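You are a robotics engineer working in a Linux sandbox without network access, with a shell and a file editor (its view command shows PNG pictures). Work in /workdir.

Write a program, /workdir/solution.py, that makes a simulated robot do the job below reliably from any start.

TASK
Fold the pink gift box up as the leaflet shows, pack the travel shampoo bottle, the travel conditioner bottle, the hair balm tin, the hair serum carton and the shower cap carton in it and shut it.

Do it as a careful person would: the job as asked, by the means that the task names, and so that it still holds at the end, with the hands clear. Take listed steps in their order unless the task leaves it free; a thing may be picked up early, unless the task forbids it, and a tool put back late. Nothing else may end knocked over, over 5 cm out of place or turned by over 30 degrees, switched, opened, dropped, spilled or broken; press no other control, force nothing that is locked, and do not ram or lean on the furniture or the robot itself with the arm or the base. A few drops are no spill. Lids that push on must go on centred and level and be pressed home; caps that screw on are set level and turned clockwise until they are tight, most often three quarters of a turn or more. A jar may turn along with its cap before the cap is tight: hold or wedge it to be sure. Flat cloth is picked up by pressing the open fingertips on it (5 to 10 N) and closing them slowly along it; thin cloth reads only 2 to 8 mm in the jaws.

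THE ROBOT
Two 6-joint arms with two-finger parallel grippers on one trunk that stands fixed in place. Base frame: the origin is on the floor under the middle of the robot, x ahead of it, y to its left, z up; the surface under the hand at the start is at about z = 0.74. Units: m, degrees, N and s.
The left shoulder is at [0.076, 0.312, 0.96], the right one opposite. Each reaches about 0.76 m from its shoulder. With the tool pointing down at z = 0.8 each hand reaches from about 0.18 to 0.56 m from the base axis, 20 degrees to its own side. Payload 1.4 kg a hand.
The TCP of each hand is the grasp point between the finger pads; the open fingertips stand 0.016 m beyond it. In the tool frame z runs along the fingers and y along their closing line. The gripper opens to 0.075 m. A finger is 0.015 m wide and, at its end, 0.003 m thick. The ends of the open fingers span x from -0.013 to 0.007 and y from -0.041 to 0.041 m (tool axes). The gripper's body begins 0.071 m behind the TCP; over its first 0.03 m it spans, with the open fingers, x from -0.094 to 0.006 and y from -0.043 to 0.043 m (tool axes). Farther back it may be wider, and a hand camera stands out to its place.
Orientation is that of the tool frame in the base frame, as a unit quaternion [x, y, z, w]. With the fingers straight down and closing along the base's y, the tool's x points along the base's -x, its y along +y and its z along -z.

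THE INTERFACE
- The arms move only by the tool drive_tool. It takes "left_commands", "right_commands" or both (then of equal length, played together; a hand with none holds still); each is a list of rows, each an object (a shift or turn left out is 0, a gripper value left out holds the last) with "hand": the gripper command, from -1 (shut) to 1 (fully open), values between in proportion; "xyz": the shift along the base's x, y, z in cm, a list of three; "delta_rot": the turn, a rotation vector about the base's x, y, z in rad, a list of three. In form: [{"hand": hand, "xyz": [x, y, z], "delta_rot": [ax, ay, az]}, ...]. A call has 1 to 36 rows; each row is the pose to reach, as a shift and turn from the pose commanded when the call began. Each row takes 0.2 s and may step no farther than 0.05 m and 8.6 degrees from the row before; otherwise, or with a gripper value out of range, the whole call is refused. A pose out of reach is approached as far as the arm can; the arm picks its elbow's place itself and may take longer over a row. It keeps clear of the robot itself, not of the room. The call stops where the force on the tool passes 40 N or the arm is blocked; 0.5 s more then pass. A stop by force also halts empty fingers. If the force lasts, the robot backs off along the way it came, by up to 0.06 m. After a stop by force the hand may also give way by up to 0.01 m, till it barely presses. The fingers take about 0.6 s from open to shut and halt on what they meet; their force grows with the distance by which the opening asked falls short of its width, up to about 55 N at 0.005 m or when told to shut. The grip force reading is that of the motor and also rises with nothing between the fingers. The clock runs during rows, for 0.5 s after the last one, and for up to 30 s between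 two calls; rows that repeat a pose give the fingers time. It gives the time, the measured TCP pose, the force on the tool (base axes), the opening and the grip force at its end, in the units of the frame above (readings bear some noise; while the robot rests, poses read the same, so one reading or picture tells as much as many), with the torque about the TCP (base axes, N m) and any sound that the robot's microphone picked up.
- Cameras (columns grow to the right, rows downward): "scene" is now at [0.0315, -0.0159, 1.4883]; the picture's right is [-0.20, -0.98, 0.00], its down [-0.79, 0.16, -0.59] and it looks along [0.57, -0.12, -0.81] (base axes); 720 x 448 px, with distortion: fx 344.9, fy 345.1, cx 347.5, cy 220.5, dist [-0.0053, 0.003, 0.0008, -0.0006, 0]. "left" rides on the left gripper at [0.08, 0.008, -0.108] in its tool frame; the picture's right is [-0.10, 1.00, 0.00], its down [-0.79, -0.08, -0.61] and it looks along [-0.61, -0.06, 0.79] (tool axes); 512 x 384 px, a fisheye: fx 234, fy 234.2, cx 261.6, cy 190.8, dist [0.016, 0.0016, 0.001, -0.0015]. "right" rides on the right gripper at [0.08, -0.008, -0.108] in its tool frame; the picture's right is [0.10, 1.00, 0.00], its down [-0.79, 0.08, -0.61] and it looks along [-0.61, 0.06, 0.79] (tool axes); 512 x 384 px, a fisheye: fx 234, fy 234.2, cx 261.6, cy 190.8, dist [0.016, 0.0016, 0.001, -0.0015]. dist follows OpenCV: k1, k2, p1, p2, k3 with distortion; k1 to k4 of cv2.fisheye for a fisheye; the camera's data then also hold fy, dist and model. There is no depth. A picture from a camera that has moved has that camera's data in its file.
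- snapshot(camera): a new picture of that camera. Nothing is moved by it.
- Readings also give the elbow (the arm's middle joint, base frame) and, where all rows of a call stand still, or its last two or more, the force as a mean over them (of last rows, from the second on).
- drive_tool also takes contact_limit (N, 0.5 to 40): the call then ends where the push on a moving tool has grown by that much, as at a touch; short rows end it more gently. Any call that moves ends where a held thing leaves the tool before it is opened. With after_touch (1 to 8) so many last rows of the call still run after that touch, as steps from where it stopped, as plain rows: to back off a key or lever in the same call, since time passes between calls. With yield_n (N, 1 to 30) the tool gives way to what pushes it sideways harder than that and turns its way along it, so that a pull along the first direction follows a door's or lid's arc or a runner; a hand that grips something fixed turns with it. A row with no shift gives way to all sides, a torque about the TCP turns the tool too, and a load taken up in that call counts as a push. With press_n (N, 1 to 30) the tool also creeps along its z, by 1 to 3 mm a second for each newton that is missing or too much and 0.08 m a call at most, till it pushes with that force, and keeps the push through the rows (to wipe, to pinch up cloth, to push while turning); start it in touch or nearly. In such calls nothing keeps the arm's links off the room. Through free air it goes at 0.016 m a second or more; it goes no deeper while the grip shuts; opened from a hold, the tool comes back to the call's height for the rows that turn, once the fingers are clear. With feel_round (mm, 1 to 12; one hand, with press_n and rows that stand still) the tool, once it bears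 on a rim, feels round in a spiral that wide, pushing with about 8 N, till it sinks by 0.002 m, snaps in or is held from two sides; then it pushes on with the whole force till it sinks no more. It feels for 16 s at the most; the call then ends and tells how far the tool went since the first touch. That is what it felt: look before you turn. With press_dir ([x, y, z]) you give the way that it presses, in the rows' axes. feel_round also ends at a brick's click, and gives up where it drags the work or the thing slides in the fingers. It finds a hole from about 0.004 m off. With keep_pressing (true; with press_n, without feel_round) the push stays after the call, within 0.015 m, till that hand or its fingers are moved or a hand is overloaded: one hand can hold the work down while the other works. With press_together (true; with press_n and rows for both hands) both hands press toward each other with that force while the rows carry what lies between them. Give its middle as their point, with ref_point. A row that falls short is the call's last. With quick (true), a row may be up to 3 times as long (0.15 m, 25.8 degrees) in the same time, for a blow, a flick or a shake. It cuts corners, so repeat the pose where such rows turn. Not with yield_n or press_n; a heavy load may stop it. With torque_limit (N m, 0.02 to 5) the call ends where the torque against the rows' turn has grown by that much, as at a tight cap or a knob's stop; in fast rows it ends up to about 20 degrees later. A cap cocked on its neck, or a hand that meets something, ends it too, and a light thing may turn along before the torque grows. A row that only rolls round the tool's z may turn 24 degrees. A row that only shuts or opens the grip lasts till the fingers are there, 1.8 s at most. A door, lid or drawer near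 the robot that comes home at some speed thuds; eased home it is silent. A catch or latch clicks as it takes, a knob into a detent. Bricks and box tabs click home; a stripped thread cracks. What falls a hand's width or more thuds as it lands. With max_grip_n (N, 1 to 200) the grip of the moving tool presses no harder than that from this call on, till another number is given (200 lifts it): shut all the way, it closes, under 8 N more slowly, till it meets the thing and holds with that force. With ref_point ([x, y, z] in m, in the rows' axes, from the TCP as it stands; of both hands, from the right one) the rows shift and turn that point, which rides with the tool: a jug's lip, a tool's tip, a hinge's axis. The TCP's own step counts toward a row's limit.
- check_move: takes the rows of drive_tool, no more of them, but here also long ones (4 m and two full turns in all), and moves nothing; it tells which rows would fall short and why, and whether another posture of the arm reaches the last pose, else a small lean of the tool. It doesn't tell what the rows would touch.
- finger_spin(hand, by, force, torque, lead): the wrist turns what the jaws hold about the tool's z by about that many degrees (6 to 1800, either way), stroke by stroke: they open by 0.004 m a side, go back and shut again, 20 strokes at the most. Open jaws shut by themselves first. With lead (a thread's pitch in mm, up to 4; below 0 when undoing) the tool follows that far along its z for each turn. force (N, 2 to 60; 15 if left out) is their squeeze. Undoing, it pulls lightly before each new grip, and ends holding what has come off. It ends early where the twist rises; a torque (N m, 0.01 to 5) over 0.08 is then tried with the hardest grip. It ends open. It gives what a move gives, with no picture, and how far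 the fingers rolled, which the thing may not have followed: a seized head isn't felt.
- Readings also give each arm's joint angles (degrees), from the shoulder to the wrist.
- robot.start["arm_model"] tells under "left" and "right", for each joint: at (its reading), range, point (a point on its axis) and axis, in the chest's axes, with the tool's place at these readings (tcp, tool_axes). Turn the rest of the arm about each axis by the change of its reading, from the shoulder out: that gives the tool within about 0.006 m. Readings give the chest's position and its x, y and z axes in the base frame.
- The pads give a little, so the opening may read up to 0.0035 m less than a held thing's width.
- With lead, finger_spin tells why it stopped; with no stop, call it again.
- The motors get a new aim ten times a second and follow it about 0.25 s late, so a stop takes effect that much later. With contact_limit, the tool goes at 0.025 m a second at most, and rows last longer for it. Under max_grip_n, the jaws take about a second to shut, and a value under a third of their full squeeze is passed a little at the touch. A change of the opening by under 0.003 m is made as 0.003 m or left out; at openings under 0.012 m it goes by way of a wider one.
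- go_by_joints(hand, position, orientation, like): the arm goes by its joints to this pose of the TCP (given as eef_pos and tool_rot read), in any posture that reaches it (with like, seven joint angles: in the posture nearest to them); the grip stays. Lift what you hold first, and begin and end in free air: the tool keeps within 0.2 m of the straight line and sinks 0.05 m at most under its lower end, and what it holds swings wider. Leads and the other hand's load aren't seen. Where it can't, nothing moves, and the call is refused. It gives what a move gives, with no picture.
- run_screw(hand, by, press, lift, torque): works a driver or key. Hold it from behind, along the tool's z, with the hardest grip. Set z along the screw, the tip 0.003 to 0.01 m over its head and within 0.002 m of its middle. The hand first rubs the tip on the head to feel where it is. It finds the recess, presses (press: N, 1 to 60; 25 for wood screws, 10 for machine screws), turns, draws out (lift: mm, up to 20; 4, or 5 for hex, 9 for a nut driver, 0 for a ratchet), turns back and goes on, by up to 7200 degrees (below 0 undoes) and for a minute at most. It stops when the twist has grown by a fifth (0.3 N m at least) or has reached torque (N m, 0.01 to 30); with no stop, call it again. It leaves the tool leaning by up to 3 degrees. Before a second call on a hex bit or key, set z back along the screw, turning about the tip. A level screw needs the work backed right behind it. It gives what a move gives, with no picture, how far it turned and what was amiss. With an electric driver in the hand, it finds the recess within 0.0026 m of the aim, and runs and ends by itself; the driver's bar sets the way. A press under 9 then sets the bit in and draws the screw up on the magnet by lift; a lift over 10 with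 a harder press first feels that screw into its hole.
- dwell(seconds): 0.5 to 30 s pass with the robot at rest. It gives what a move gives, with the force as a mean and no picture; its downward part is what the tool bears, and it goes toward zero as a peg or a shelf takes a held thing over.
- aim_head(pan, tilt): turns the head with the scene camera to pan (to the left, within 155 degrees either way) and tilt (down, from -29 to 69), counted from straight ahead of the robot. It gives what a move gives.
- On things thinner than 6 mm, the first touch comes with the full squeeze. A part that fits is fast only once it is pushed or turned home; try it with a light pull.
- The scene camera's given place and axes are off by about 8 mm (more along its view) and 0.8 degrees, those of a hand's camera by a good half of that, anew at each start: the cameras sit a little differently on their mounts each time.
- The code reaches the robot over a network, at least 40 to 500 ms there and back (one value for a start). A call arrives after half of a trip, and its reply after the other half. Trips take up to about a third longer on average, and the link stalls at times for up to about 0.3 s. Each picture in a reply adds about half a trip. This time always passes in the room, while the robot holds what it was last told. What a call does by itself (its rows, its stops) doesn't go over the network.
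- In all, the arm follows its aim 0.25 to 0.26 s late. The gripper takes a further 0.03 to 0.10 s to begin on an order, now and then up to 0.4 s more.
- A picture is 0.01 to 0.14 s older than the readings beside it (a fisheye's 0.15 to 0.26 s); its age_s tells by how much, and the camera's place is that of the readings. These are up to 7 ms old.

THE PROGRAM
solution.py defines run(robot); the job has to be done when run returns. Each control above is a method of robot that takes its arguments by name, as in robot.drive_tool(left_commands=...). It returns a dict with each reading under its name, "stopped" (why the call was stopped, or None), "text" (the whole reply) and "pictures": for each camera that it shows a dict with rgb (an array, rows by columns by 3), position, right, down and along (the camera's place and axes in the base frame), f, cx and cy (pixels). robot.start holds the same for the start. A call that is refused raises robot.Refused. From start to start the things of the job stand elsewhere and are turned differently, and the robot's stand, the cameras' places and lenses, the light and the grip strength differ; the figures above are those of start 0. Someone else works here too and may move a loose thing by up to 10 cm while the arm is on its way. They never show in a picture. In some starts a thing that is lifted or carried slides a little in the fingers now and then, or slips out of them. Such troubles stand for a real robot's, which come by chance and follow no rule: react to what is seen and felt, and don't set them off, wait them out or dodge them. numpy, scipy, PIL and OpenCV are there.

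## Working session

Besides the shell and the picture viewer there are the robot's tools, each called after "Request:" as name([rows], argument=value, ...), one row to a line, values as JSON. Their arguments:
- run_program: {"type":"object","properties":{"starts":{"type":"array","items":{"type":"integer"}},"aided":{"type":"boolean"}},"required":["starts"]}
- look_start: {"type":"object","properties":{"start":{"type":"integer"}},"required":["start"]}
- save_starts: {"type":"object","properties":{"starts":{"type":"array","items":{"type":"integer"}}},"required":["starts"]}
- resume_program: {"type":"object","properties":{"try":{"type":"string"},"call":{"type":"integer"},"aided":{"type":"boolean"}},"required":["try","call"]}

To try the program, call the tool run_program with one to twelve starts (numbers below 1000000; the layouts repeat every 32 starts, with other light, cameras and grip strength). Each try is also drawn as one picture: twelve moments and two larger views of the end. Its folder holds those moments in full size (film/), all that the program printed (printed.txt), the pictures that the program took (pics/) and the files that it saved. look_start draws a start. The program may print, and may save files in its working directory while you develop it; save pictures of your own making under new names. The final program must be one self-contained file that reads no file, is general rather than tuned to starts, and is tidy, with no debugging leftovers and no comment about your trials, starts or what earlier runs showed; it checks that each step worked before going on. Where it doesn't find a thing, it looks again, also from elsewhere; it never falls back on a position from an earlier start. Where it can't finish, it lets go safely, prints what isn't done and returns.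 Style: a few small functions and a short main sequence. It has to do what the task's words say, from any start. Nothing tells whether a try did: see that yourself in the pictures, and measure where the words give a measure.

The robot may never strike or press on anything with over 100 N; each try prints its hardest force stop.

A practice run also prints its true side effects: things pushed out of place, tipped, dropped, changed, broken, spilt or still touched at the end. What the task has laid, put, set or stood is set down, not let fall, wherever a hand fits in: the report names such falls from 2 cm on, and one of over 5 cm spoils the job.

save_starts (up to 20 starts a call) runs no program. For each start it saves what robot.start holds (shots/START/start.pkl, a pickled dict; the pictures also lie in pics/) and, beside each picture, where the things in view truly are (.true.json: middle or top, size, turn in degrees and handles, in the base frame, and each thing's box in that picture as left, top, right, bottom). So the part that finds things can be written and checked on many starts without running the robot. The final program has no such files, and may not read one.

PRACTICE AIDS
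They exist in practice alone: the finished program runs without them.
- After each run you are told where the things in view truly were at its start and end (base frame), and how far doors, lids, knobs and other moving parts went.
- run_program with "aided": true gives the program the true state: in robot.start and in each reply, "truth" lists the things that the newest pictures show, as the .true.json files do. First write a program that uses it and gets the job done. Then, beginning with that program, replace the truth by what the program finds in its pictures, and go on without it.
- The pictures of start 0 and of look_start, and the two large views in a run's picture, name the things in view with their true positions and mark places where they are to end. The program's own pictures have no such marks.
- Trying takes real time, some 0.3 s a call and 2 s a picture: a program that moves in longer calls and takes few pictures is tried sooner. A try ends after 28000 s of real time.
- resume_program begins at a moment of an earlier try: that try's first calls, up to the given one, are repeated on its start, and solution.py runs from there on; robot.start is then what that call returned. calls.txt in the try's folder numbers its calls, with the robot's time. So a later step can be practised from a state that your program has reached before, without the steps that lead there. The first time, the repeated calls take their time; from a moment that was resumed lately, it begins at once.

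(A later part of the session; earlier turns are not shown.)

Request:
run_program(starts=[20,21,22,23,24,25,26,27], aided=true)

```text
start 20: the program ran to its end; ended at 696 s after 394 calls; force stops 0; side effects: none; picture: runs/071_start20/film.png
truly, at the start (base frame, m): pink gift box middle [0.503, -0.195, 0.741], turned 172.0 degrees; travel shampoo bottle middle [0.489, 0.103, 0.75], turned 112.0 degrees; pink gift box inside top [0.503, -0.196, 0.743], turned 172.0 degrees; travel conditioner bottle middle [0.321, 0.002, 0.75], turned 42.0 degrees; hair balm tin middle [0.404, 0.168, 0.75], turned 123.0 degrees; hair serum carton middle [0.546, 0.285, 0.75], turned -47.0 degrees; shower cap carton middle [0.595, 0.122, 0.749], turned -99.0 degrees; pink gift box right front ear middle [0.405, -0.066, 0.741], turned to -0.0 degrees (shut 90.0, open 0.0); pink gift box right side middle [0.388, -0.178, 0.741], turned to 0.0 degrees (shut 90.0, open 0.0); pink gift box right back ear middle [0.372, -0.287, 0.741], turned to 0.0 degrees (shut 90.0, open 0.0); pink gift box front wall middle [0.519, -0.084, 0.741], turned to -0.0 degrees (shut 90.0, open 0.0); pink gift box wall top middle [0.523, -0.057, 0.741], turned to -0.0 degrees (shut 90.0, open 0.0); pink gift box inner wall middle [0.527, -0.03, 0.741], turned to 0.0 degrees (shut 90.0, open 0.0); pink gift box back wall middle [0.487, -0.305, 0.741], turned to -0.0 degrees (shut 90.0, open 0.0); pink gift box right lid wing middle [0.366, -0.397, 0.741], turned to 0.0 degrees (shut 90.0, open 0.0)
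truly, at the end (base frame, m): pink gift box middle [0.402, -0.004, 0.741], turned 177.0 degrees; travel shampoo bottle middle [0.431, -0.056, 0.753], turned 178.0 degrees; pink gift box inside top [0.402, -0.006, 0.743], turned 177.0 degrees; travel conditioner bottle middle [0.432, -0.008, 0.753], turned 177.0 degrees; hair balm tin middle [0.349, -0.033, 0.753], turned 141.0 degrees; hair serum carton middle [0.43, 0.039, 0.753], turned -3.0 degrees; shower cap carton middle [0.358, 0.04, 0.752], turned -2.0 degrees; red switch cap middle [0.45, -0.635, 0.747], turned -90.0 degrees; blue switch cap middle [0.42, -0.7, 0.747], turned -90.0 degrees; copper heater coil middle [0.575, -0.635, 0.774], turned -90.0 degrees; hairdryer fan motor middle [0.525, -0.715, 0.772], turned -90.0 degrees; pink gift box lid middle [0.397, -0.111, 0.859], turned to 50.0 degrees (shut 90.0, open 0.0); pink gift box right lid wing middle [0.313, -0.088, 0.859], turned to 98.4 degrees (shut 90.0, open 0.0); pink gift box lid flap middle [0.398, -0.085, 0.953], turned to 38.5 degrees (shut 90.0, open 0.0); teal hairdryer housing middle [0.424, -0.861, 0.767], turned -86.0 degrees
truly, parts that move: pink gift box right front ear turns from 90 (shut) to 0 (open) degrees: -0 at the start, -11.8 to 155.6 on the way, 89.6 at the end; pink gift box right side turns from 90 (shut) to 0 (open) degrees: 0 at the start, -0.2 to 141.8 on the way, 89.8 at the end; pink gift box right back ear turns from 90 (shut) to 0 (open) degrees: 0 at the start, -12.1 to 165.4 on the way, 89.2 at the end; pink gift box front wall turns from 90 (shut) to 0 (open) degrees: -0 at the start, -0 to 90.7 on the way, 89.4 at the end; pink gift box wall top turns from 90 (shut) to 0 (open) degrees: -0 at the start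, -0.2 to 97.3 on the way, 84.5 at the end; pink gift box inner wall turns from 90 (shut) to 0 (open) degrees: 0 at the start, 0 to 108.7 on the way, 94.6 at the end; pink gift box back wall turns from 90 (shut) to 0 (open) degrees: -0 at the start, -0.3 to 90.5 on the way, 48.5 at the end; pink gift box right lid wing turns from 90 (shut) to 0 (open) degrees: 0 at the start, 0 to 172 on the way, 98.4 at the end

start 21: the program ran to its end; ended at 917 s after 422 calls; force stops 0; side effects: none; picture: runs/071_start21/film.png
truly, at the start (base frame, m): pink gift box middle [0.467, -0.285, 0.741], turned 167.0 degrees; travel shampoo bottle middle [0.561, 0.057, 0.75], turned 8.0 degrees; pink gift box inside top [0.466, -0.286, 0.743], turned 167.0 degrees; travel conditioner bottle middle [0.43, 0.066, 0.75], turned 130.0 degrees; hair balm tin middle [0.415, 0.199, 0.75], turned 51.0 degrees; hair serum carton middle [0.697, 0.061, 0.75], turned -34.0 degrees; shower cap carton middle [0.342, -0.031, 0.749], turned -147.0 degrees; pink gift box right front ear middle [0.379, -0.149, 0.741], turned to -0.0 degrees (shut 90.0, open 0.0); pink gift box right side middle [0.353, -0.259, 0.741], turned to 0.0 degrees (shut 90.0, open 0.0); pink gift box front wall middle [0.492, -0.176, 0.741], turned to -0.0 degrees (shut 90.0, open 0.0); pink gift box wall top middle [0.498, -0.149, 0.741], turned to -0.0 degrees (shut 90.0, open 0.0); pink gift box right back ear middle [0.329, -0.367, 0.741], turned to 0.0 degrees (shut 90.0, open 0.0); pink gift box inner wall middle [0.504, -0.122, 0.741], turned to -0.0 degrees (shut 90.0, open 0.0); pink gift box back wall middle [0.442, -0.393, 0.741], turned to -0.0 degrees (shut 90.0, open 0.0);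 pink gift box left front ear middle [0.605, -0.201, 0.741], turned to -0.0 degrees (shut 90.0, open 0.0); pink gift box right lid wing middle [0.314, -0.476, 0.741], turned to 0.0 degrees (shut 90.0, open 0.0)
truly, at the end (base frame, m): pink gift box middle [0.4, -0.008, 0.741], turned 177.0 degrees; travel shampoo bottle middle [0.427, -0.061, 0.753], turned -3.0 degrees; pink gift box inside top [0.4, -0.009, 0.743], turned 177.0 degrees; travel conditioner bottle middle [0.432, -0.013, 0.753], turned 177.0 degrees; hair balm tin middle [0.349, -0.036, 0.753], turned 62.0 degrees; hair serum carton middle [0.438, 0.035, 0.753], turned -3.0 degrees; shower cap carton middle [0.358, 0.037, 0.752], turned 177.0 degrees; red switch cap middle [0.45, -0.685, 0.747], turned -90.0 degrees; blue switch cap middle [0.42, -0.75, 0.747], turned -90.0 degrees; copper heater coil middle [0.575, -0.685, 0.774], turned -90.0 degrees; hairdryer fan motor middle [0.525, -0.765, 0.772], turned -90.0 degrees
truly, parts that move: pink gift box right front ear turns from 90 (shut) to 0 (open) degrees: -0 at the start, -13.4 to 156.8 on the way, 89.6 at the end; pink gift box right side turns from 90 (shut) to 0 (open) degrees: 0 at the start, -0.1 to 142.6 on the way, 90.1 at the end; pink gift box front wall turns from 90 (shut) to 0 (open) degrees: -0 at the start, -0.1 to 90.7 on the way, 89.5 at the end; pink gift box wall top turns from 90 (shut) to 0 (open) degrees: -0 at the start, -0 to 97.4 on the way, 79.2 at the end; pink gift box right back ear turns from 90 (shut) to 0 (open) degrees: 0 at the start, -13.7 to 167.7 on the way, 92.3 at the end; pink gift box inner wall turns from 90 (shut) to 0 (open) degrees: -0 at the start, -0 to 108.6 on the way, 99.8 at the end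; pink gift box back wall turns from 90 (shut) to 0 (open) degrees: -0 at the start, -0.4 to 90.5 on the way, 87.8 at the end; pink gift box left front ear turns from 90 (shut) to 0 (open) degrees: -0 at the start, -6.5 to 151.9 on the way, 89.6 at the end

start 22: the program ran to its end; ended at 884 s after 428 calls; force stops 0; side effects: none; picture: runs/071_start22/film.png
truly, at the start (base frame, m): pink gift box middle [0.528, -0.155, 0.741], turned 155.0 degrees; travel shampoo bottle middle [0.703, 0.079, 0.75], turned -99.0 degrees; pink gift box inside top [0.527, -0.156, 0.743], turned 155.0 degrees; travel conditioner bottle middle [0.567, 0.263, 0.75], turned -105.0 degrees; hair balm tin middle [0.617, 0.105, 0.75], turned -78.0 degrees; hair serum carton middle [0.429, 0.156, 0.75], turned 124.0 degrees; shower cap carton middle [0.693, 0.191, 0.749], turned 27.0 degrees; pink gift box right back ear middle [0.376, -0.206, 0.741], turned to 0.0 degrees (shut 90.0, open 0.0); pink gift box right side middle [0.422, -0.105, 0.741], turned to 0.0 degrees (shut 90.0, open 0.0); pink gift box right front ear middle [0.47, -0.004, 0.741], turned to -0.0 degrees (shut 90.0, open 0.0); pink gift box right lid wing middle [0.338, -0.309, 0.741], turned to 0.0 degrees (shut 90.0, open 0.0); pink gift box back wall middle [0.48, -0.255, 0.741], turned to -0.0 degrees (shut 90.0, open 0.0); pink gift box lid middle [0.436, -0.351, 0.741], turned to 0.0 degrees (shut 90.0, open 0.0); pink gift box front wall middle [0.575, -0.054, 0.741], turned to -0.0 degrees (shut 90.0, open 0.0); pink gift box inner wall middle [0.598, -0.004, 0.741], turned to -0.0 degrees (shut 90.0, open 0.0); pink gift box wall top middle [0.587, -0.029, 0.741], turned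 to -0.0 degrees (shut 90.0, open 0.0)
truly, at the end (base frame, m): pink gift box middle [0.398, -0.002, 0.741], turned 177.0 degrees; travel shampoo bottle middle [0.425, -0.053, 0.753], turned -3.0 degrees; pink gift box inside top [0.398, -0.003, 0.743], turned 177.0 degrees; travel conditioner bottle middle [0.43, -0.006, 0.753], turned 178.0 degrees; red switch cap middle [0.55, -0.635, 0.747], turned -90.0 degrees; blue switch cap middle [0.52, -0.7, 0.747], turned -90.0 degrees
truly, parts that move: pink gift box right back ear turns from 90 (shut) to 0 (open) degrees: 0 at the start, -18.5 to 168.9 on the way, 89.6 at the end; pink gift box right side turns from 90 (shut) to 0 (open) degrees: 0 at the start, -0.2 to 142.9 on the way, 89.6 at the end; pink gift box right front ear turns from 90 (shut) to 0 (open) degrees: -0 at the start, -18.5 to 156.8 on the way, 89.6 at the end; pink gift box right lid wing turns from 90 (shut) to 0 (open) degrees: 0 at the start, 0 to 172 on the way, 98.7 at the end; pink gift box back wall turns from 90 (shut) to 0 (open) degrees: -0 at the start, -0.7 to 89.1 on the way, 87.6 at the end; pink gift box lid turns from 90 (shut) to 0 (open) degrees: 0 at the start, -1 to 94.5 on the way, 94.5 at the end; pink gift box front wall turns from 90 (shut) to 0 (open) degrees: -0 at the start, -0.1 to 90.8 on the way, 89.5 at the end; pink gift box inner wall turns from 90 (shut) to 0 (open) degrees: -0 at the start, -0 to 110 on the way, 98.4 at the end

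start 23: the program ran to its end; ended at 782 s after 435 calls; force stops 0; side effects: none; picture: runs/071_start23/film.png
truly, at the start (base frame, m): pink gift box middle [0.457, -0.138, 0.741], turned 163.0 degrees; travel shampoo bottle middle [0.448, 0.113, 0.75], turned -1.0 degrees; pink gift box inside top [0.457, -0.14, 0.743], turned 163.0 degrees; travel conditioner bottle middle [0.486, 0.423, 0.75], turned 103.0 degrees; hair balm tin middle [0.35, 0.113, 0.75], turned -131.0 degrees; hair serum carton middle [0.381, 0.292, 0.75], turned -22.0 degrees; shower cap carton middle [0.632, 0.263, 0.749], turned 89.0 degrees; pink gift box right side middle [0.346, -0.103, 0.741], turned to 0.0 degrees (shut 90.0, open 0.0); pink gift box right front ear middle [0.38, 0.004, 0.741], turned to -0.0 degrees (shut 90.0, open 0.0); pink gift box right back ear middle [0.313, -0.209, 0.741], turned to 0.0 degrees (shut 90.0, open 0.0); pink gift box front wall middle [0.49, -0.032, 0.741], turned to -0.0 degrees (shut 90.0, open 0.0); pink gift box wall top middle [0.499, -0.005, 0.741], turned to -0.0 degrees (shut 90.0, open 0.0); pink gift box inner wall middle [0.507, 0.021, 0.741], turned to -0.0 degrees (shut 90.0, open 0.0); pink gift box back wall middle [0.424, -0.244, 0.741], turned to -0.0 degrees (shut 90.0, open 0.0); pink gift box right lid wing middle [0.29, -0.317, 0.741], turned to 0.0 degrees (shut 90.0, open 0.0); pink gift box left side middle [0.568, -0.173, 0.741], turned to 0.0 degrees (shut 90.0, open 0.0)
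truly, at the end (base frame, m): pink gift box inside top [0.402, 0.012, 0.743], turned 176.0 degrees; travel conditioner bottle middle [0.437, 0.007, 0.753], turned -4.0 degrees; shower cap carton middle [0.357, 0.056, 0.752], turned 176.0 degrees; red switch cap middle [0.45, -0.535, 0.747], turned -90.0 degrees; blue switch cap middle [0.42, -0.6, 0.747], turned -90.0 degrees; hairdryer fan motor middle [0.525, -0.615, 0.772], turned -90.0 degrees; copper heater coil middle [0.575, -0.535, 0.774], turned -90.0 degrees; teal hairdryer housing middle [0.424, -0.761, 0.767], turned -86.0 degrees; white lint filter middle [0.625, -0.615, 0.751], turned -90.0 degrees
truly, parts that move: pink gift box right side turns from 90 (shut) to 0 (open) degrees: 0 at the start, -0.2 to 142.5 on the way, 89.6 at the end; pink gift box right front ear turns from 90 (shut) to 0 (open) degrees: -0 at the start, -13.2 to 156.5 on the way, 89.6 at the end; pink gift box right back ear turns from 90 (shut) to 0 (open) degrees: 0 at the start, -13.5 to 165.6 on the way, 89.4 at the end; pink gift box front wall turns from 90 (shut) to 0 (open) degrees: -0 at the start, -0.1 to 90.8 on the way, 89.5 at the end; pink gift box wall top turns from 90 (shut) to 0 (open) degrees: -0 at the start, -0 to 96.4 on the way, 78.5 at the end; pink gift box inner wall turns from 90 (shut) to 0 (open) degrees: -0 at the start, -0 to 109.4 on the way, 100.5 at the end; pink gift box back wall turns from 90 (shut) to 0 (open) degrees: -0 at the start, -0.1 to 90.5 on the way, 87.7 at the end; pink gift box right lid wing turns from 90 (shut) to 0 (open) degrees: 0 at the start, 0 to 172 on the way, 98.5 at the end

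start 24: the program ran to its end; ended at 660 s after 373 calls; force stops 0; side effects: none; picture: runs/071_start24/film.png
truly, at the start (base frame, m): pink gift box middle [0.488, -0.088, 0.741], turned -168.0 degrees; travel shampoo bottle middle [0.397, 0.324, 0.75], turned -12.0 degrees; pink gift box inside top [0.488, -0.09, 0.743], turned -168.0 degrees; travel conditioner bottle middle [0.551, 0.221, 0.75], turned -33.0 degrees; hair balm tin middle [0.424, 0.224, 0.75], turned -152.0 degrees; hair serum carton middle [0.307, 0.155, 0.75], turned 105.0 degrees; shower cap carton middle [0.506, 0.389, 0.749], turned -101.0 degrees; pink gift box right front ear middle [0.35, -0.003, 0.741], turned to -0.0 degrees (shut 90.0, open 0.0); pink gift box right side middle [0.375, -0.113, 0.741], turned to 0.0 degrees (shut 90.0, open 0.0); pink gift box front wall middle [0.464, 0.021, 0.741], turned to -0.0 degrees (shut 90.0, open 0.0); pink gift box wall top middle [0.458, 0.048, 0.741], turned to -0.0 degrees (shut 90.0, open 0.0); pink gift box right back ear middle [0.399, -0.221, 0.741], turned to 0.0 degrees (shut 90.0, open 0.0); pink gift box inner wall middle [0.452, 0.075, 0.741], turned to -0.0 degrees (shut 90.0, open 0.0); pink gift box back wall middle [0.512, -0.197, 0.741], turned to -0.0 degrees (shut 90.0, open 0.0); pink gift box left front ear middle [0.577, 0.047, 0.741], turned to -0.0 degrees (shut 90.0, open 0.0); pink gift box left side middle [0.601, -0.063, 0.741], turned to 0.0 degrees (shut 90.0, open 0.0)
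truly, at the end (base frame, m): pink gift box middle [0.396, -0.011, 0.741], turned 175.0 degrees; travel shampoo bottle middle [0.42, -0.064, 0.753], turned -5.0 degrees; pink gift box inside top [0.395, -0.012, 0.743], turned 175.0 degrees; travel conditioner bottle middle [0.426, -0.017, 0.753], turned -5.0 degrees; hair balm tin middle [0.344, -0.037, 0.753], turned -147.0 degrees; shower cap carton middle [0.356, 0.035, 0.752], turned 175.0 degrees; blue switch cap middle [0.42, -0.6, 0.747], turned -90.0 degrees; red switch cap middle [0.45, -0.535, 0.747], turned -90.0 degrees; hairdryer fan motor middle [0.525, -0.615, 0.772], turned -90.0 degrees; teal hairdryer housing middle [0.424, -0.761, 0.767], turned -86.0 degrees; copper heater coil middle [0.575, -0.535, 0.774], turned -90.0 degrees; white lint filter middle [0.625, -0.615, 0.751], turned -90.0 degrees
truly, parts that move: pink gift box right front ear turns from 90 (shut) to 0 (open) degrees: -0 at the start, -17.9 to 156.6 on the way, 89.6 at the end; pink gift box right side turns from 90 (shut) to 0 (open) degrees: 0 at the start, -0.1 to 142.7 on the way, 89.6 at the end; pink gift box front wall turns from 90 (shut) to 0 (open) degrees: -0 at the start, -0.1 to 90.9 on the way, 89.5 at the end; pink gift box wall top turns from 90 (shut) to 0 (open) degrees: -0 at the start, -0 to 96.3 on the way, 80.3 at the end; pink gift box right back ear turns from 90 (shut) to 0 (open) degrees: 0 at the start, -17.9 to 166 on the way, 89.8 at the end; pink gift box inner wall turns from 90 (shut) to 0 (open) degrees: -0 at the start, -0 to 108.3 on the way, 98.7 at the end; pink gift box back wall turns from 90 (shut) to 0 (open) degrees: -0 at the start, -0.3 to 90.5 on the way, 87.7 at the end; pink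 gift box left front ear turns from 90 (shut) to 0 (open) degrees: -0 at the start, -11 to 152.7 on the way, 89.6 at the end

start 25: the program ran to its end; ended at 980 s after 468 calls; force stops 0; side effects: none; picture: runs/071_start25/film.png
truly, at the start (base frame, m): pink gift box middle [0.42, -0.226, 0.741], turned -170.0 degrees; travel shampoo bottle middle [0.526, 0.185, 0.75], turned -164.0 degrees; pink gift box inside top [0.42, -0.227, 0.743], turned -170.0 degrees; travel conditioner bottle middle [0.414, 0.101, 0.75], turned 170.0 degrees; hair balm tin middle [0.652, 0.041, 0.75], turned 47.0 degrees; hair serum carton middle [0.567, 0.087, 0.75], turned 123.0 degrees; shower cap carton middle [0.305, 0.038, 0.749], turned 12.0 degrees; pink gift box right front ear middle [0.287, -0.135, 0.741], turned to -0.0 degrees (shut 90.0, open 0.0); pink gift box wall top middle [0.396, -0.089, 0.741], turned to -0.0 degrees (shut 90.0, open 0.0); pink gift box front wall middle [0.401, -0.116, 0.741], turned to -0.0 degrees (shut 90.0, open 0.0); pink gift box inner wall middle [0.392, -0.062, 0.741], turned to -0.0 degrees (shut 90.0, open 0.0); pink gift box right side middle [0.306, -0.245, 0.741], turned to 0.0 degrees (shut 90.0, open 0.0); pink gift box left front ear middle [0.515, -0.095, 0.741], turned to -0.0 degrees (shut 90.0, open 0.0); pink gift box left side middle [0.535, -0.206, 0.741], turned to 0.0 degrees (shut 90.0, open 0.0); pink gift box right back ear middle [0.325, -0.355, 0.741], turned to 0.0 degrees (shut 90.0, open 0.0); pink gift box back wall middle [0.439, -0.335, 0.741], turned to -0.0 degrees (shut 90.0, open 0.0)
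truly, at the end (base frame, m): pink gift box middle [0.396, -0.007, 0.741], turned 175.0 degrees; travel shampoo bottle middle [0.423, -0.061, 0.753], turned 176.0 degrees; pink gift box inside top [0.396, -0.009, 0.743], turned 175.0 degrees; travel conditioner bottle middle [0.426, -0.014, 0.753], turned 175.0 degrees; hair serum carton middle [0.435, 0.036, 0.753], turned 175.0 degrees; red switch cap middle [0.45, -0.685, 0.747], turned -90.0 degrees; copper heater coil middle [0.575, -0.685, 0.774], turned -90.0 degrees; hairdryer fan motor middle [0.525, -0.765, 0.772], turned -90.0 degrees
truly, parts that move: pink gift box right front ear turns from 90 (shut) to 0 (open) degrees: -0 at the start, -11.8 to 158.4 on the way, 89.6 at the end; pink gift box wall top turns from 90 (shut) to 0 (open) degrees: -0 at the start, -0.3 to 97.4 on the way, 79.9 at the end; pink gift box front wall turns from 90 (shut) to 0 (open) degrees: -0 at the start, -0 to 90.9 on the way, 89.5 at the end; pink gift box inner wall turns from 90 (shut) to 0 (open) degrees: -0 at the start, -0 to 107.7 on the way, 99.2 at the end; pink gift box right side turns from 90 (shut) to 0 (open) degrees: 0 at the start, -0.2 to 141.8 on the way, 90.7 at the end; pink gift box left front ear turns from 90 (shut) to 0 (open) degrees: -0 at the start, -5.4 to 153.7 on the way, 89.6 at the end; pink gift box left side turns from 90 (shut) to 0 (open) degrees: 0 at the start, 0 to 138.4 on the way, 89.6 at the end; pink gift box right back ear turns from 90 (shut) to 0 (open) degrees: 0 at the start, -12.1 to 165.8 on the way, 89.5 at the end

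start 26: the program ran to its end; ended at 779 s after 415 calls; force stops 0; side effects: none; picture: runs/071_start26/film.png
truly, at the start (base frame, m): pink gift box middle [0.485, -0.272, 0.741], turned 169.0 degrees; travel shampoo bottle middle [0.432, 0.2, 0.75], turned -108.0 degrees; pink gift box inside top [0.484, -0.274, 0.743], turned 169.0 degrees; travel conditioner bottle middle [0.348, -0.032, 0.75], turned -61.0 degrees; hair balm tin middle [0.542, 0.132, 0.75], turned -162.0 degrees; hair serum carton middle [0.602, -0.026, 0.75], turned -69.0 degrees; shower cap carton middle [0.483, 0.03, 0.749], turned -34.0 degrees; pink gift box right front ear middle [0.392, -0.14, 0.741], turned to -0.0 degrees (shut 90.0, open 0.0); pink gift box right side middle [0.37, -0.251, 0.741], turned to 0.0 degrees (shut 90.0, open 0.0); pink gift box front wall middle [0.505, -0.163, 0.741], turned to -0.0 degrees (shut 90.0, open 0.0); pink gift box wall top middle [0.511, -0.136, 0.741], turned to -0.0 degrees (shut 90.0, open 0.0); pink gift box right back ear middle [0.35, -0.359, 0.741], turned to 0.0 degrees (shut 90.0, open 0.0); pink gift box inner wall middle [0.516, -0.109, 0.741], turned to -0.0 degrees (shut 90.0, open 0.0); pink gift box back wall middle [0.464, -0.382, 0.741], turned to -0.0 degrees (shut 90.0, open 0.0); pink gift box right lid wing middle [0.339, -0.469, 0.741], turned to 0.0 degrees (shut 90.0, open 0.0); pink gift box left front ear middle [0.62, -0.184, 0.741], turned to -0.0 degrees (shut 90.0, open 0.0)
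truly, at the end (base frame, m): pink gift box middle [0.405, -0.011, 0.741], turned 177.0 degrees; travel shampoo bottle middle [0.436, -0.062, 0.753], turned 179.0 degrees; pink gift box inside top [0.405, -0.012, 0.743], turned 177.0 degrees; travel conditioner bottle middle [0.436, -0.016, 0.753], turned -3.0 degrees; hair balm tin middle [0.348, -0.039, 0.753], turned 134.0 degrees; hair serum carton middle [0.442, 0.032, 0.753], turned -3.0 degrees; shower cap carton middle [0.365, 0.034, 0.752], turned -3.0 degrees; red switch cap middle [0.45, -0.685, 0.747], turned -90.0 degrees; blue switch cap middle [0.42, -0.75, 0.747], turned -90.0 degrees; copper heater coil middle [0.575, -0.685, 0.774], turned -90.0 degrees; hairdryer fan motor middle [0.525, -0.765, 0.772], turned -90.0 degrees
truly, parts that move: pink gift box right front ear turns from 90 (shut) to 0 (open) degrees: -0 at the start, -12.2 to 156.3 on the way, 89.6 at the end; pink gift box right side turns from 90 (shut) to 0 (open) degrees: 0 at the start, -0.1 to 142 on the way, 89.9 at the end; pink gift box front wall turns from 90 (shut) to 0 (open) degrees: -0 at the start, -0.1 to 90.7 on the way, 89.5 at the end; pink gift box wall top turns from 90 (shut) to 0 (open) degrees: -0 at the start, -0 to 97.4 on the way, 80.9 at the end; pink gift box right back ear turns from 90 (shut) to 0 (open) degrees: 0 at the start, -12.4 to 170.4 on the way, 93.1 at the end; pink gift box inner wall turns from 90 (shut) to 0 (open) degrees: -0 at the start, -0 to 108.3 on the way, 98.2 at the end; pink gift box back wall turns from 90 (shut) to 0 (open) degrees: -0 at the start, -0.2 to 90.5 on the way, 89.8 at the end; pink gift box right lid wing turns from 90 (shut) to 0 (open) degrees: 0 at the start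, 0 to 172 on the way, 96.7 at the end

start 27: the program ran to its end; ended at 918 s after 420 calls; force stops 0; side effects: none; picture: runs/071_start27/film.png
truly, at the start (base frame, m): pink gift box middle [0.422, -0.27, 0.741], turned -150.0 degrees; travel shampoo bottle middle [0.492, 0.264, 0.75], turned 70.0 degrees; pink gift box inside top [0.423, -0.272, 0.743], turned -150.0 degrees; travel conditioner bottle middle [0.357, -0.009, 0.75], turned 53.0 degrees; hair balm tin middle [0.49, 0.019, 0.75], turned 101.0 degrees; hair serum carton middle [0.552, 0.101, 0.75], turned 166.0 degrees; shower cap carton middle [0.643, 0.048, 0.749], turned 0.0 degrees; pink gift box front wall middle [0.367, -0.174, 0.741], turned to -0.0 degrees (shut 90.0, open 0.0); pink gift box wall top middle [0.353, -0.15, 0.741], turned to -0.0 degrees (shut 90.0, open 0.0); pink gift box inner wall middle [0.339, -0.126, 0.741], turned to -0.0 degrees (shut 90.0, open 0.0); pink gift box right front ear middle [0.265, -0.231, 0.741], turned to -0.0 degrees (shut 90.0, open 0.0); pink gift box right side middle [0.321, -0.328, 0.741], turned to 0.0 degrees (shut 90.0, open 0.0); pink gift box left front ear middle [0.467, -0.115, 0.741], turned to -0.0 degrees (shut 90.0, open 0.0); pink gift box left side middle [0.523, -0.212, 0.741], turned to 0.0 degrees (shut 90.0, open 0.0); pink gift box back wall middle [0.477, -0.367, 0.741], turned to -0.0 degrees (shut 90.0, open 0.0); pink gift box right back ear middle [0.376, -0.424, 0.741], turned to 0.0 degrees (shut 90.0, open 0.0)
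truly, at the end (base frame, m): pink gift box middle [0.401, -0.005, 0.741], turned 176.0 degrees; travel shampoo bottle middle [0.429, -0.058, 0.753], turned -4.0 degrees; pink gift box inside top [0.401, -0.006, 0.743], turned 176.0 degrees; red switch cap middle [0.45, -0.685, 0.747], turned -90.0 degrees; blue switch cap middle [0.42, -0.75, 0.747], turned -90.0 degrees; copper heater coil middle [0.575, -0.685, 0.774], turned -90.0 degrees; hairdryer fan motor middle [0.525, -0.765, 0.772], turned -90.0 degrees
truly, parts that move: pink gift box front wall turns from 90 (shut) to 0 (open) degrees: -0 at the start, -0 to 90.9 on the way, 89.5 at the end; pink gift box wall top turns from 90 (shut) to 0 (open) degrees: -0 at the start, -0.2 to 95.6 on the way, 81.7 at the end; pink gift box inner wall turns from 90 (shut) to 0 (open) degrees: -0 at the start, -0 to 108.9 on the way, 97.4 at the end; pink gift box right front ear turns from 90 (shut) to 0 (open) degrees: -0 at the start, -19.4 to 155.7 on the way, 89.6 at the end; pink gift box right side turns from 90 (shut) to 0 (open) degrees: 0 at the start, -0.1 to 143.2 on the way, 89.8 at the end; pink gift box left front ear turns from 90 (shut) to 0 (open) degrees: -0 at the start, -7.5 to 149.4 on the way, 89.6 at the end; pink gift box left side turns from 90 (shut) to 0 (open) degrees: 0 at the start, 0 to 139.8 on the way, 89.6 at the end; pink gift box back wall turns from 90 (shut) to 0 (open) degrees: -0 at the start, -0.2 to 90.5 on the way, 87.6 at the end
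```

```bash
cd /workdir && ./sm 071 && ls && ls runs 2>/dev/null | tail -5
```

```text
071_start20 |0|1|2|3|4 LS82|5 RS82|6 LF84|7 RF88|8 FW90 WT80 IW99|9 RB91|10 LB90|11 BW40 LID17|12 LW65|13 RW65|14 LID5 FL65|15 LW98|16 RW99|17|18|19 BW48 LID50 FL38 end robot 696s real 1342s
071_start21 |0|1|2|3|4 FAIL LS15|4 LS82|5 RS84|6 LF86|7 RF89|8 FW90 WT80 IW99|9 RB94|10 LB90|11 BW40 LID16|12 LW66|13 RW66|14 LID5 FL66|15 LW100|16 RW100|17|18|19 BW88 LID94 FL86 end robot 916s real 1660s
071_start22 |0|1|2|3|4 LS83|5 RS84|6 LF83|7 RF88|8 s FW90 WT81 IW98|9 RB94|10 LB90|11 BW39 LID28|12 LW66|13 RW66|14 LID6 FL66|15 LW100|16 RW100|17|18|19 BW88 LID94 FL85 end robot 883s real 1630s
071_start23 |0|1|2|3|4 FAIL LS15|4 LS81|5 RS83|6 LF84|7 RF89|8 FW90 WT81 IW98|9 RB93|10 LB89|11 BW40 LID20|12 LW65|13 RW65|14 LID5 FL65|15 LW99|16 RW99|17|18|19 BW88 LID94 FL86 end robot 782s real 1488s
071_start24 |0|1|2|3|4 LS82|5 RS83|6 LF85|7 RF88|8 FW90 WT82 IW97|9 RB91|10 LB89|11 BW38|12 LW65|13 RW65|14 FL65|15 LW98|16 RW99|17|18|19 BW88 LID94 FL86 end robot 660s real 1287s
071_start25 |0|1|2|3|4 o o o o FAIL|4 o LS81|5 RS83|6 LF85|7 RF90|8 FW90 WT80 IW99|9 RB93|10 LB90|11 BW90|12 BW38 LW66|13 RW66|14 FL66|15 LW100|16 RW100|17|18|19 BW88 LID95 FL85 end robot 979s real 1686s
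071_start26 |0|1|2|3|4 LS83|5 RS83|6 LF85|7 RF89|8 FW90 WT80 IW99|9 RB93|10 LB90|11 BW38 LID13|12 LW65|13 RW66|14 FL66|15 LW99|16 RW99|17|18 BW2|19 BW90 LID92 FL88 end robot 779s real 1394s
071_start27 |0|1|2|3|4 FAIL LS14|4 LS82|5 RS84|6 LF84|7 RF89|8 FW90 WT82 IW97|9 RB93|10 LB91|11 BW40 LID24|12 LW66|13 RW66|14 LID6 FL66|15 LW99|16 RW99|17|18|19 BW88 LID94 FL86 end robot 917s real 1589s
__pycache__
body_exp.py
boxm.py
caldata.py
cam.py
dev.py
drymod.py
kin.py
lg
log.txt
mk
mock.py
mock_more.py
mot.py
old
opt.py
pics
runs
sheet.py
shots
show
sm
solution.py
src
start0
tab.py
tmp
071_start23
071_start24
071_start25
071_start26
071_start27
```

```bash
cd /workdir && cat src/g_shut.py src/h_main.py && wc -l src/*
```

```text
# ---------------------------------------------------------------- shutting

def straddle(back, lid, lean, grip, force=(0, 0), down_by=.022):
    """The right hand's rear finger behind the lid's end and its front finger over the flap."""
    corner, _, ahead = on_lid(back, lid, LID + HALF)
    axes = down(180, -110 * max(corner[2] - .03, 0) - 8 * (back + lid > 100), lean)
    tip = corner + down_by * (-ahead if back + lid > 90 + lean else axes[:, 2])
    return touching(tip + .06 * X, -jaw(axes, Y) * grip / 2, axes, grip, V(0, *force))


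def vee(lid, flap, push=0, press=0, up=0, radius=.026, wider=0):
    """The left hand's upper fingertip on the lid and its lower one on the flap."""
    corner, inward, ahead = on_lid(90, lid, LID)
    angle = 90 + lid + flap
    into = V(0, sin(angle), cos(angle))
    upper, lower = corner - .05 * ahead, corner + HALF * (inward - into) + radius * V(0, -cos(angle), sin(angle))
    across = (lower - upper) * (1 + wider / norm(lower - upper))
    axes = down(180, 0, heading((across[1], -across[2]))) @ Ry(-20)
    return at(upper + across / 2 + (-.05, 0, up), axes, norm(across), push * into - press * Z,
              np.cross(across / 2, push * into + press * Z))


def backstop(push=0, gap=0, up=0):
    """The right hand's shut fingers behind the back wall."""
    return at(V(-.05, BACK_Y - .005 - gap, .036 + up), down(180, 0, -22), 0, push * Y)


def lift_lid(rig):
    """Tip the box to get a finger under the lid that lies flat, and raise it."""
    first = straddle(8, 4, -42, OPEN)
    rig.travel('right', shifted(first, V(0, -.045, .08)))
    rig.move(left=[holding(rig), holding(rig, pitch=-8, up=.002)],
             right=[shifted(first, V(0, -.045, 0)), shifted(first, V(0, -.02, -.005))])
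    rig.move(step=.012, right=[straddle(8, 4, -42, OPEN, (1, 0))])
    rig.move(left=[holding(rig), holding(rig, (0, -1, -12))], right=[straddle(8, 4, -42, OPEN, (1.5, .5))])
    rig.move(step=.025, right=[straddle(30, 10, -42, OPEN, (1.5, .5)), straddle(55, 16, -45, OPEN, (1.2, .3))])


def swing_lid_over(rig):
    """Bring the lid over till the flap hangs just over the front wall. False if it is held up on the way."""
    take(rig, 'front', PACKING_PLACE)
    if rig.folds['back'] < 20:
        lift_lid(rig)
    else:
        locate(rig, 'back', 'lid')
        behind = straddle(rig.folds['back'] - 5, rig.folds['lid'], -45, OPEN)
        rig.travel('right', shifted(behind, -.05 * behind.axes[:, 2]), clear=.2)
        rig.move(step=.02, right=[behind])
    rig.move(step=.025, right=[straddle(72, 20, -52, OPEN, (1, 0)), straddle(84, 20, -55, OPEN, (1.2, 0))])
    rig.move(step=.015, right=[straddle(84, 20, -55, grip, (1.2, 0)) for grip in (.065, .055, .045, .036)]
             + [straddle(87, 21, -30, .036, (1, -3.5))])
    release(rig)
    rig.move(left=[at(V(-.04, .19, .13), down(180, -15, 20), OPEN)])
    for stage in ((32, -24, .036, (.7, -2.5)), (45, -22, .04, (.5, -2)), (58, -25, .04, (0, -2)),
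                  (68, -52, .03, (0, -1.5), .03)):
        rig.move(step=.012, right=[straddle(90, *stage)])
        if strayed(rig, 'right', .03):
            rig.move(step=.015, right=[straddle(88, 24, -30, .04, (.5, -2)), straddle(80, 20, -52, OPEN),
                                       straddle(48, 16, -45, OPEN), straddle(48, 16, -45, OPEN, down_by=-.03)])
            return False
    rig.folds.update(back=90, lid=68)
    return locate(rig)


def tuck_flap(rig):
    """Hold the flap in while the lid goes down, and press the lid home."""
    def on_top(lid, press):
        axes = down(180, -13, -10)
        return touching(on_lid(90, lid, LID - .05)[0] - .05 * X, -.03 * jaw(axes, Y), axes, .06, -press * Z)

    rig.move(step=.02, left=[vee(68, 65, up=.04), vee(68, 65, up=.008), vee(70, 66, 1, 1)])
    rig.move(step=.03, right=[at(rig.pose('right')[0] + (0, -.02, .025)), backstop(0, .03, .07), backstop(0, .015),
                              backstop(1)])
    more = 0
    for lid, flap, push in ((71, 80, 2), (72, 95, 3.3), (73, 106, 4.2), (74, 106, 4.2), (77, 106, 4.2), (80, 104, 4)):
        waypoint = vee(lid, flap, push + more, 2 * (flap > 90))
        rig.move(step=.008, left=[waypoint], right=[backstop(-waypoint.force[1])])
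        more = np.clip(more - 120 * (rig.lag('right')[1] - rig.lag('left')[1] - .006), -2, 2.5)
    rig.move(step=.008, left=[vee(80, 98, 2, 3), vee(80, 94, 0, 3, radius=.02, wider=.008)],
             right=[backstop(2), backstop(1)])
    rig.move(step=.008, left=[on_top(81, 4), on_top(85, 6), on_top(90, 8)])
    rig.move(hold=5, left=[on_top(90, 11)], right=[backstop(3)])
    rig.move(step=.008, left=[on_top(90, 0), on_top(80, 0), on_top(68, 0)], right=[backstop(), backstop(0, .02)])


def shut(rig):
    if swing_lid_over(rig):
        tuck_flap(rig)
    stand_back(rig)
    return recognise(rig, dict(back=90, lid=90, flap=90), dict(back=58, lid=19, flap=65), dict(back=4, lid=4, flap=65)) == 0


# ---------------------------------------------------------------- the job

def get_ready(rig):
    rig.call('aim_head', pan=0, tilt=58)
    survey(rig)
    for hand in SIDE:
        calibrate(rig, hand, round_about, (.002, .4))
    recentre(rig)
    return True


def fine_tune(rig):
    survey(rig)
    for hand in SIDE:
        calibrate(rig, hand, as_at_work, (.0008, .25))
    return True


def set_down(rig):
    rig.move(right=[at(V(0, -.25, .12), down(220, 0, -20))])
    take(rig, 'front', PACKING_PLACE)
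    release(rig)
    rig.park('right')
    return True


STEPS = [('find the box', get_ready), ('make room', make_room), ('lay the box out', lay_out),
         ('calibrate the arms', fine_tune),
         ('fold the far side', fold_far_side), ('fold the near side', fold_near_side),
         ('fold the far front ear', fold_far_front_ear), ('fold the near front ear', fold_near_front_ear),
         ('fold the front wall', fold_front_wall),
         ('fold the near back ear', partial(fold_back_ear, s=-1)), ('fold the far back ear', partial(fold_back_ear, s=1)),
         ('raise the back wall', raise_back_wall),
         ('fold the far wing', partial(roll_wing, s=1)), ('fold the near wing', partial(roll_wing, s=-1)),
         ('fold the flap', fold_flap),
         ('crease the far wing', partial(crease_wing, s=1)), ('crease the near wing', partial(crease_wing, s=-1)),
         ('set the box down', set_down), ('pack the items', pack), ('shut the lid', shut)]


def attempt(rig, name, step):
    for _ in range(5):
        if step(rig):
            return
        stand_back(rig)
        locate(rig)
    raise Stuck(f'five tries to {name} failed')


def run(robot):
    rig = Rig(robot)
    for i, (name, step) in enumerate(STEPS):
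        try:
            attempt(rig, name, step)
        except (Stuck, robot.Refused) as trouble:
            print(f'Stopped: {trouble}. Not done:', ', '.join(name for name, _ in STEPS[i:]))
            stand_back(rig)
            break
  226 src/a_model.py
  249 src/b_see.py
  330 src/c_rig.py
  184 src/d_items.py
  145 src/e_hold.py
  389 src/f_fold.py
   92 src/g_shut.py
   59 src/h_main.py
 1674 total
```

```bash
cd /workdir && ./lg 071 20 19; ./lg 071 26 19; ls runs/071_start20 runs/071_start20/pics | tail -30
```

```text
== 19 shut the lid call 354 robot 639s
 = locate err[-1 -1 -1] 
357 take:1094 l[-4 1 -3]F[0 -1 -1]o38
358 set_gr642 l[-4 1 -3]F[0 0 -2]o9 | box[1 2 1 0 0] blue[358 36 2 -3 0]
359 take:1096 l[-5 1 -4]F[-2 0 -10]o9
 = locate err[-1 -1 0] 
362 lift_l1557 l[-3 7 -4]F[-1 0 2]o9 r[-2 -2 -2]F[-2 1 1]o75 | box[1 9 10 1 6] purple[430 -53 16 177 6] orange[432 -6 12 176 6] white[349 -30 15 140 6] green[430 41 8 -3 6] blue[359 44 7 -3 6]
363 lift_l1559 r[-2 2 -1]F[-2 1 1]o75 | LW96 LID10
364 lift_l1560 l[-6 6 -4]F[2 -3 -10]o8 r[-2 4 1]F[0 0 0]o75 | box[1 9 1 1 0] purple[431 -54 3 178 0] orange[432 -6 3 177 0] white[349 -31 3 141 0] green[429 40 3 -3 0] blue[358 43 2 -3 0]
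365 lift_l1561 r[0 2 -1]F[-2 0 0]o75 | LID21
366 swing_1574 r[-1 2 0]F[-2 1 0]o75 | LID30
367 swing_1575 r[-2 1 -3]F[1 1 -2]o36 | FL75 LID37
368 releas1072 l[-4 8 -2]F[0 0 0]o8
369 set_gr642 l[-4 7 -2]F[0 0 1]o34
370 releas1074 l[1 2 -5]F[1 0 1]o34
371 swing_1578 l[2 3 -2]F[0 0 -2]o74
372 swing_1581 r[-2 2 -3]F[1 0 -1]o36 | LID40
373 swing_1581 r[-2 0 -2]F[2 2 0]o40 | FL69 LID44
374 swing_1581 r[-2 -4 -5]F[1 1 -1]o40 | FL66 LID58
375 swing_1581 r[-2 -2 -2]F[0 0 -2]o30 | LID68
 = locate err[-1 -1 0] 
377 tuck_f1596 l[-1 0 0]F[0 1 0]o67 | box[0 -1 1 0 0] LID71
378 tuck_f1597 r[1 3 2]F[0 1 -1]o0 | BW90
379 tuck_f1602 l[-2 0 -3]F[0 -2 0]o62 r[1 3 2]F[0 1 0]o0 | FL76 LID74
380 tuck_f1602 l[-2 2 0]F[1 -3 -3]o56 r[1 4 2]F[-2 3 -1]o0 | FL86
381 tuck_f1602 l[-2 4 3]F[0 -6 -5]o52 r[1 4 2]F[0 5 -1]o0
382 tuck_f1602 l[-1 4 4]F[0 -6 -6]o52 r[1 4 2]F[1 6 0]o0
383 tuck_f1602 l[0 3 9]F[0 -9 -10]o53 r[1 4 2]F[1 7 1]o0 | FL88
384 tuck_f1602 l[1 2 13]F[3 -10 -13]o53 r[1 4 2]F[0 5 -1]o0 | blue[358 40 2 -3 0] FL90 WT84 IW95
385 tuck_f1604 l[0 -2 8]F[2 -2 -7]o62 r[1 0 0]F[-1 0 0]o0 | BW86 FL78 LID80
386 tuck_f1606 l[-1 0 4]F[0 -1 -11]o59 | BW90 FL17
387 tuck_f1607 l[-1 1 2]F[1 -1 -12]o59 r[1 3 2]F[-1 2 0]o0 | FL8
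388 tuck_f1608 l[-1 1 -3]F[1 1 0]o59 r[-1 0 -2]F[0 0 0]o0 | BW86 FL33 LID76
389 stand_1132 l[0 0 -1]F[-1 0 -1]o59 r[0 0 0]F[0 1 0]o0
390 stand_1132 l[0 0 -3]F[-1 -1 2]o59 r[-2 1 -2]F[0 0 1]o0 | BW82 LID63
391 stand_1132 l[1 0 -1]F[-2 1 0]o59 r[1 -1 -1]F[1 0 0]o0 | FL35 LID65
392 travel669 l[1 2 1]F[0 1 0]o75 | LID50 BW48 FL38
 = recognise 0 {'back': 90, 'lid': 90, 'flap': 90}
== -> True RS90 LS89 RF90 LF90 RB89 LB88 FW89 WT84 IW95 BW48 LID50 RW98 LW96 FL38
== end robot 696s from 19:58:32
== 19 shut the lid call 375 robot 720s
 = locate err[-4 7 0] 
378 take:1094 l[-5 1 -3]F[0 0 -1]o38
379 set_gr642 l[-5 1 -4]F[1 -1 0]o9
380 take:1096 l[-5 2 -5]F[-1 1 -9]o9
 = locate err[-4 7 0] 
383 lift_l1557 l[-5 7 -5]F[-2 2 1]o9 r[0 0 -2]F[-1 1 1]o75 | box[5 2 9 1 5] purple[436 -60 15 179 5] orange[436 -14 11 -3 5] white[347 -36 14 134 5] green[442 34 7 -3 5] blue[365 36 6 -3 5]
384 lift_l1559 r[-3 3 -1]F[-1 0 0]o75
385 lift_l1560 l[-7 6 -5]F[1 -3 -10]o9 r[-1 5 1]F[-1 1 0]o75 | box[5 0 1 1 0] purple[436 -62 3 179 0] orange[436 -16 3 -3 0] white[348 -38 3 134 0] green[442 32 3 -3 0] blue[365 34 2 -3 0] LID6
386 lift_l1561 r[-1 3 0]F[0 0 0]o75 | LID18
387 swing_1574 r[-1 3 1]F[0 0 0]o75 | LID24
388 swing_1575 r[-4 2 -3]F[2 1 -2]o36 | FL80 LID30
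389 releas1072 l[-5 6 -3]F[1 0 1]o9
390 set_gr642 l[-2 3 -1]F[0 0 1]o35
391 releas1074 l[-1 1 -2]F[0 0 2]o35
392 swing_1578 l[0 0 0]F[-1 0 1]o75
393 swing_1581 r[-4 3 -2]F[2 1 0]o36
394 swing_1581 r[-4 0 -3]F[2 2 0]o40 | FL68 LID44
395 swing_1581 r[-2 -5 -5]F[3 2 -1]o40 | FL66 LID58
396 swing_1581 r[-2 0 -1]F[-1 -1 -1]o30 | LID69
 = locate err[-5 8 0] 
398 tuck_f1596 l[-3 -3 0]F[0 -1 -1]o67 | box[5 -8 1 0 0] LID72
399 tuck_f1597 r[0 3 2]F[0 2 0]o0 | BW90 FL69
400 tuck_f1602 l[-2 -1 -2]F[0 0 0]o62 r[0 3 2]F[1 2 0]o0 | FL80 LID74
401 tuck_f1602 l[-3 -1 -2]F[0 -3 -1]o56 r[0 3 2]F[0 3 0]o0 | FL93
402 tuck_f1602 l[-3 -3 -3]F[-1 -2 -1]o52 r[0 3 2]F[0 4 1]o0 | FL110 LID78
403 tuck_f1602 l[-3 -3 -2]F[1 -2 0]o52 r[0 3 2]F[0 4 1]o0
404 tuck_f1602 l[-2 -6 1]F[-1 -1 -1]o52 r[0 3 2]F[0 4 -1]o0 | FL114
405 tuck_f1602 l[-2 -9 5]F[1 -2 -4]o52 r[0 3 2]F[-1 4 -1]o0 | FL118
406 tuck_f1604 l[-1 -8 3]F[0 1 -2]o63 r[0 2 1]F[0 0 1]o0 | FL100
407 tuck_f1606 l[-2 -11 20]F[2 -1 -18]o60 | FL96
408 tuck_f1607 l[-5 -4 -5]F[0 0 -9]o60 r[0 4 2]F[1 1 0]o0 | RW97 FL88 LID92
409 tuck_f1608 l[-2 0 -3]F[-1 -1 0]o60 r[-1 0 -1]F[-1 0 1]o0
410 stand_1132 l[0 0 0]F[1 0 -1]o60 r[-1 0 0]F[-1 0 1]o0
411 stand_1132 l[-1 0 -3]F[1 -1 1]o60 r[-2 0 -3]F[0 0 0]o0
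412 stand_1132 l[0 -1 -2]F[-2 1 -1]o60 r[0 0 -1]F[1 1 0]o0
 = recognise 0 {'back': 90, 'lid': 90, 'flap': 90}
== -> True RS90 LS90 RF90 LF90 RB93 LB90 FW90 WT81 IW98 BW90 LID92 RW97 LW97 FL88
== end robot 779s from 19:59:14
342_left.json
342_left.png
346_scene.json
346_scene.png
352_scene.json
352_scene.png
354_left.json
354_left.png
358_scene.json
358_scene.png
364_scene.json
364_scene.png
366_left.json
366_left.png
370_scene.json
370_scene.png
376_scene.json
376_scene.png
378_left.json
378_left.png
382_scene.json
382_scene.png
388_scene.json
388_scene.png
392_scene.json
392_scene.png
408_scene.json
408_scene.png
426_scene.json
426_scene.png
```

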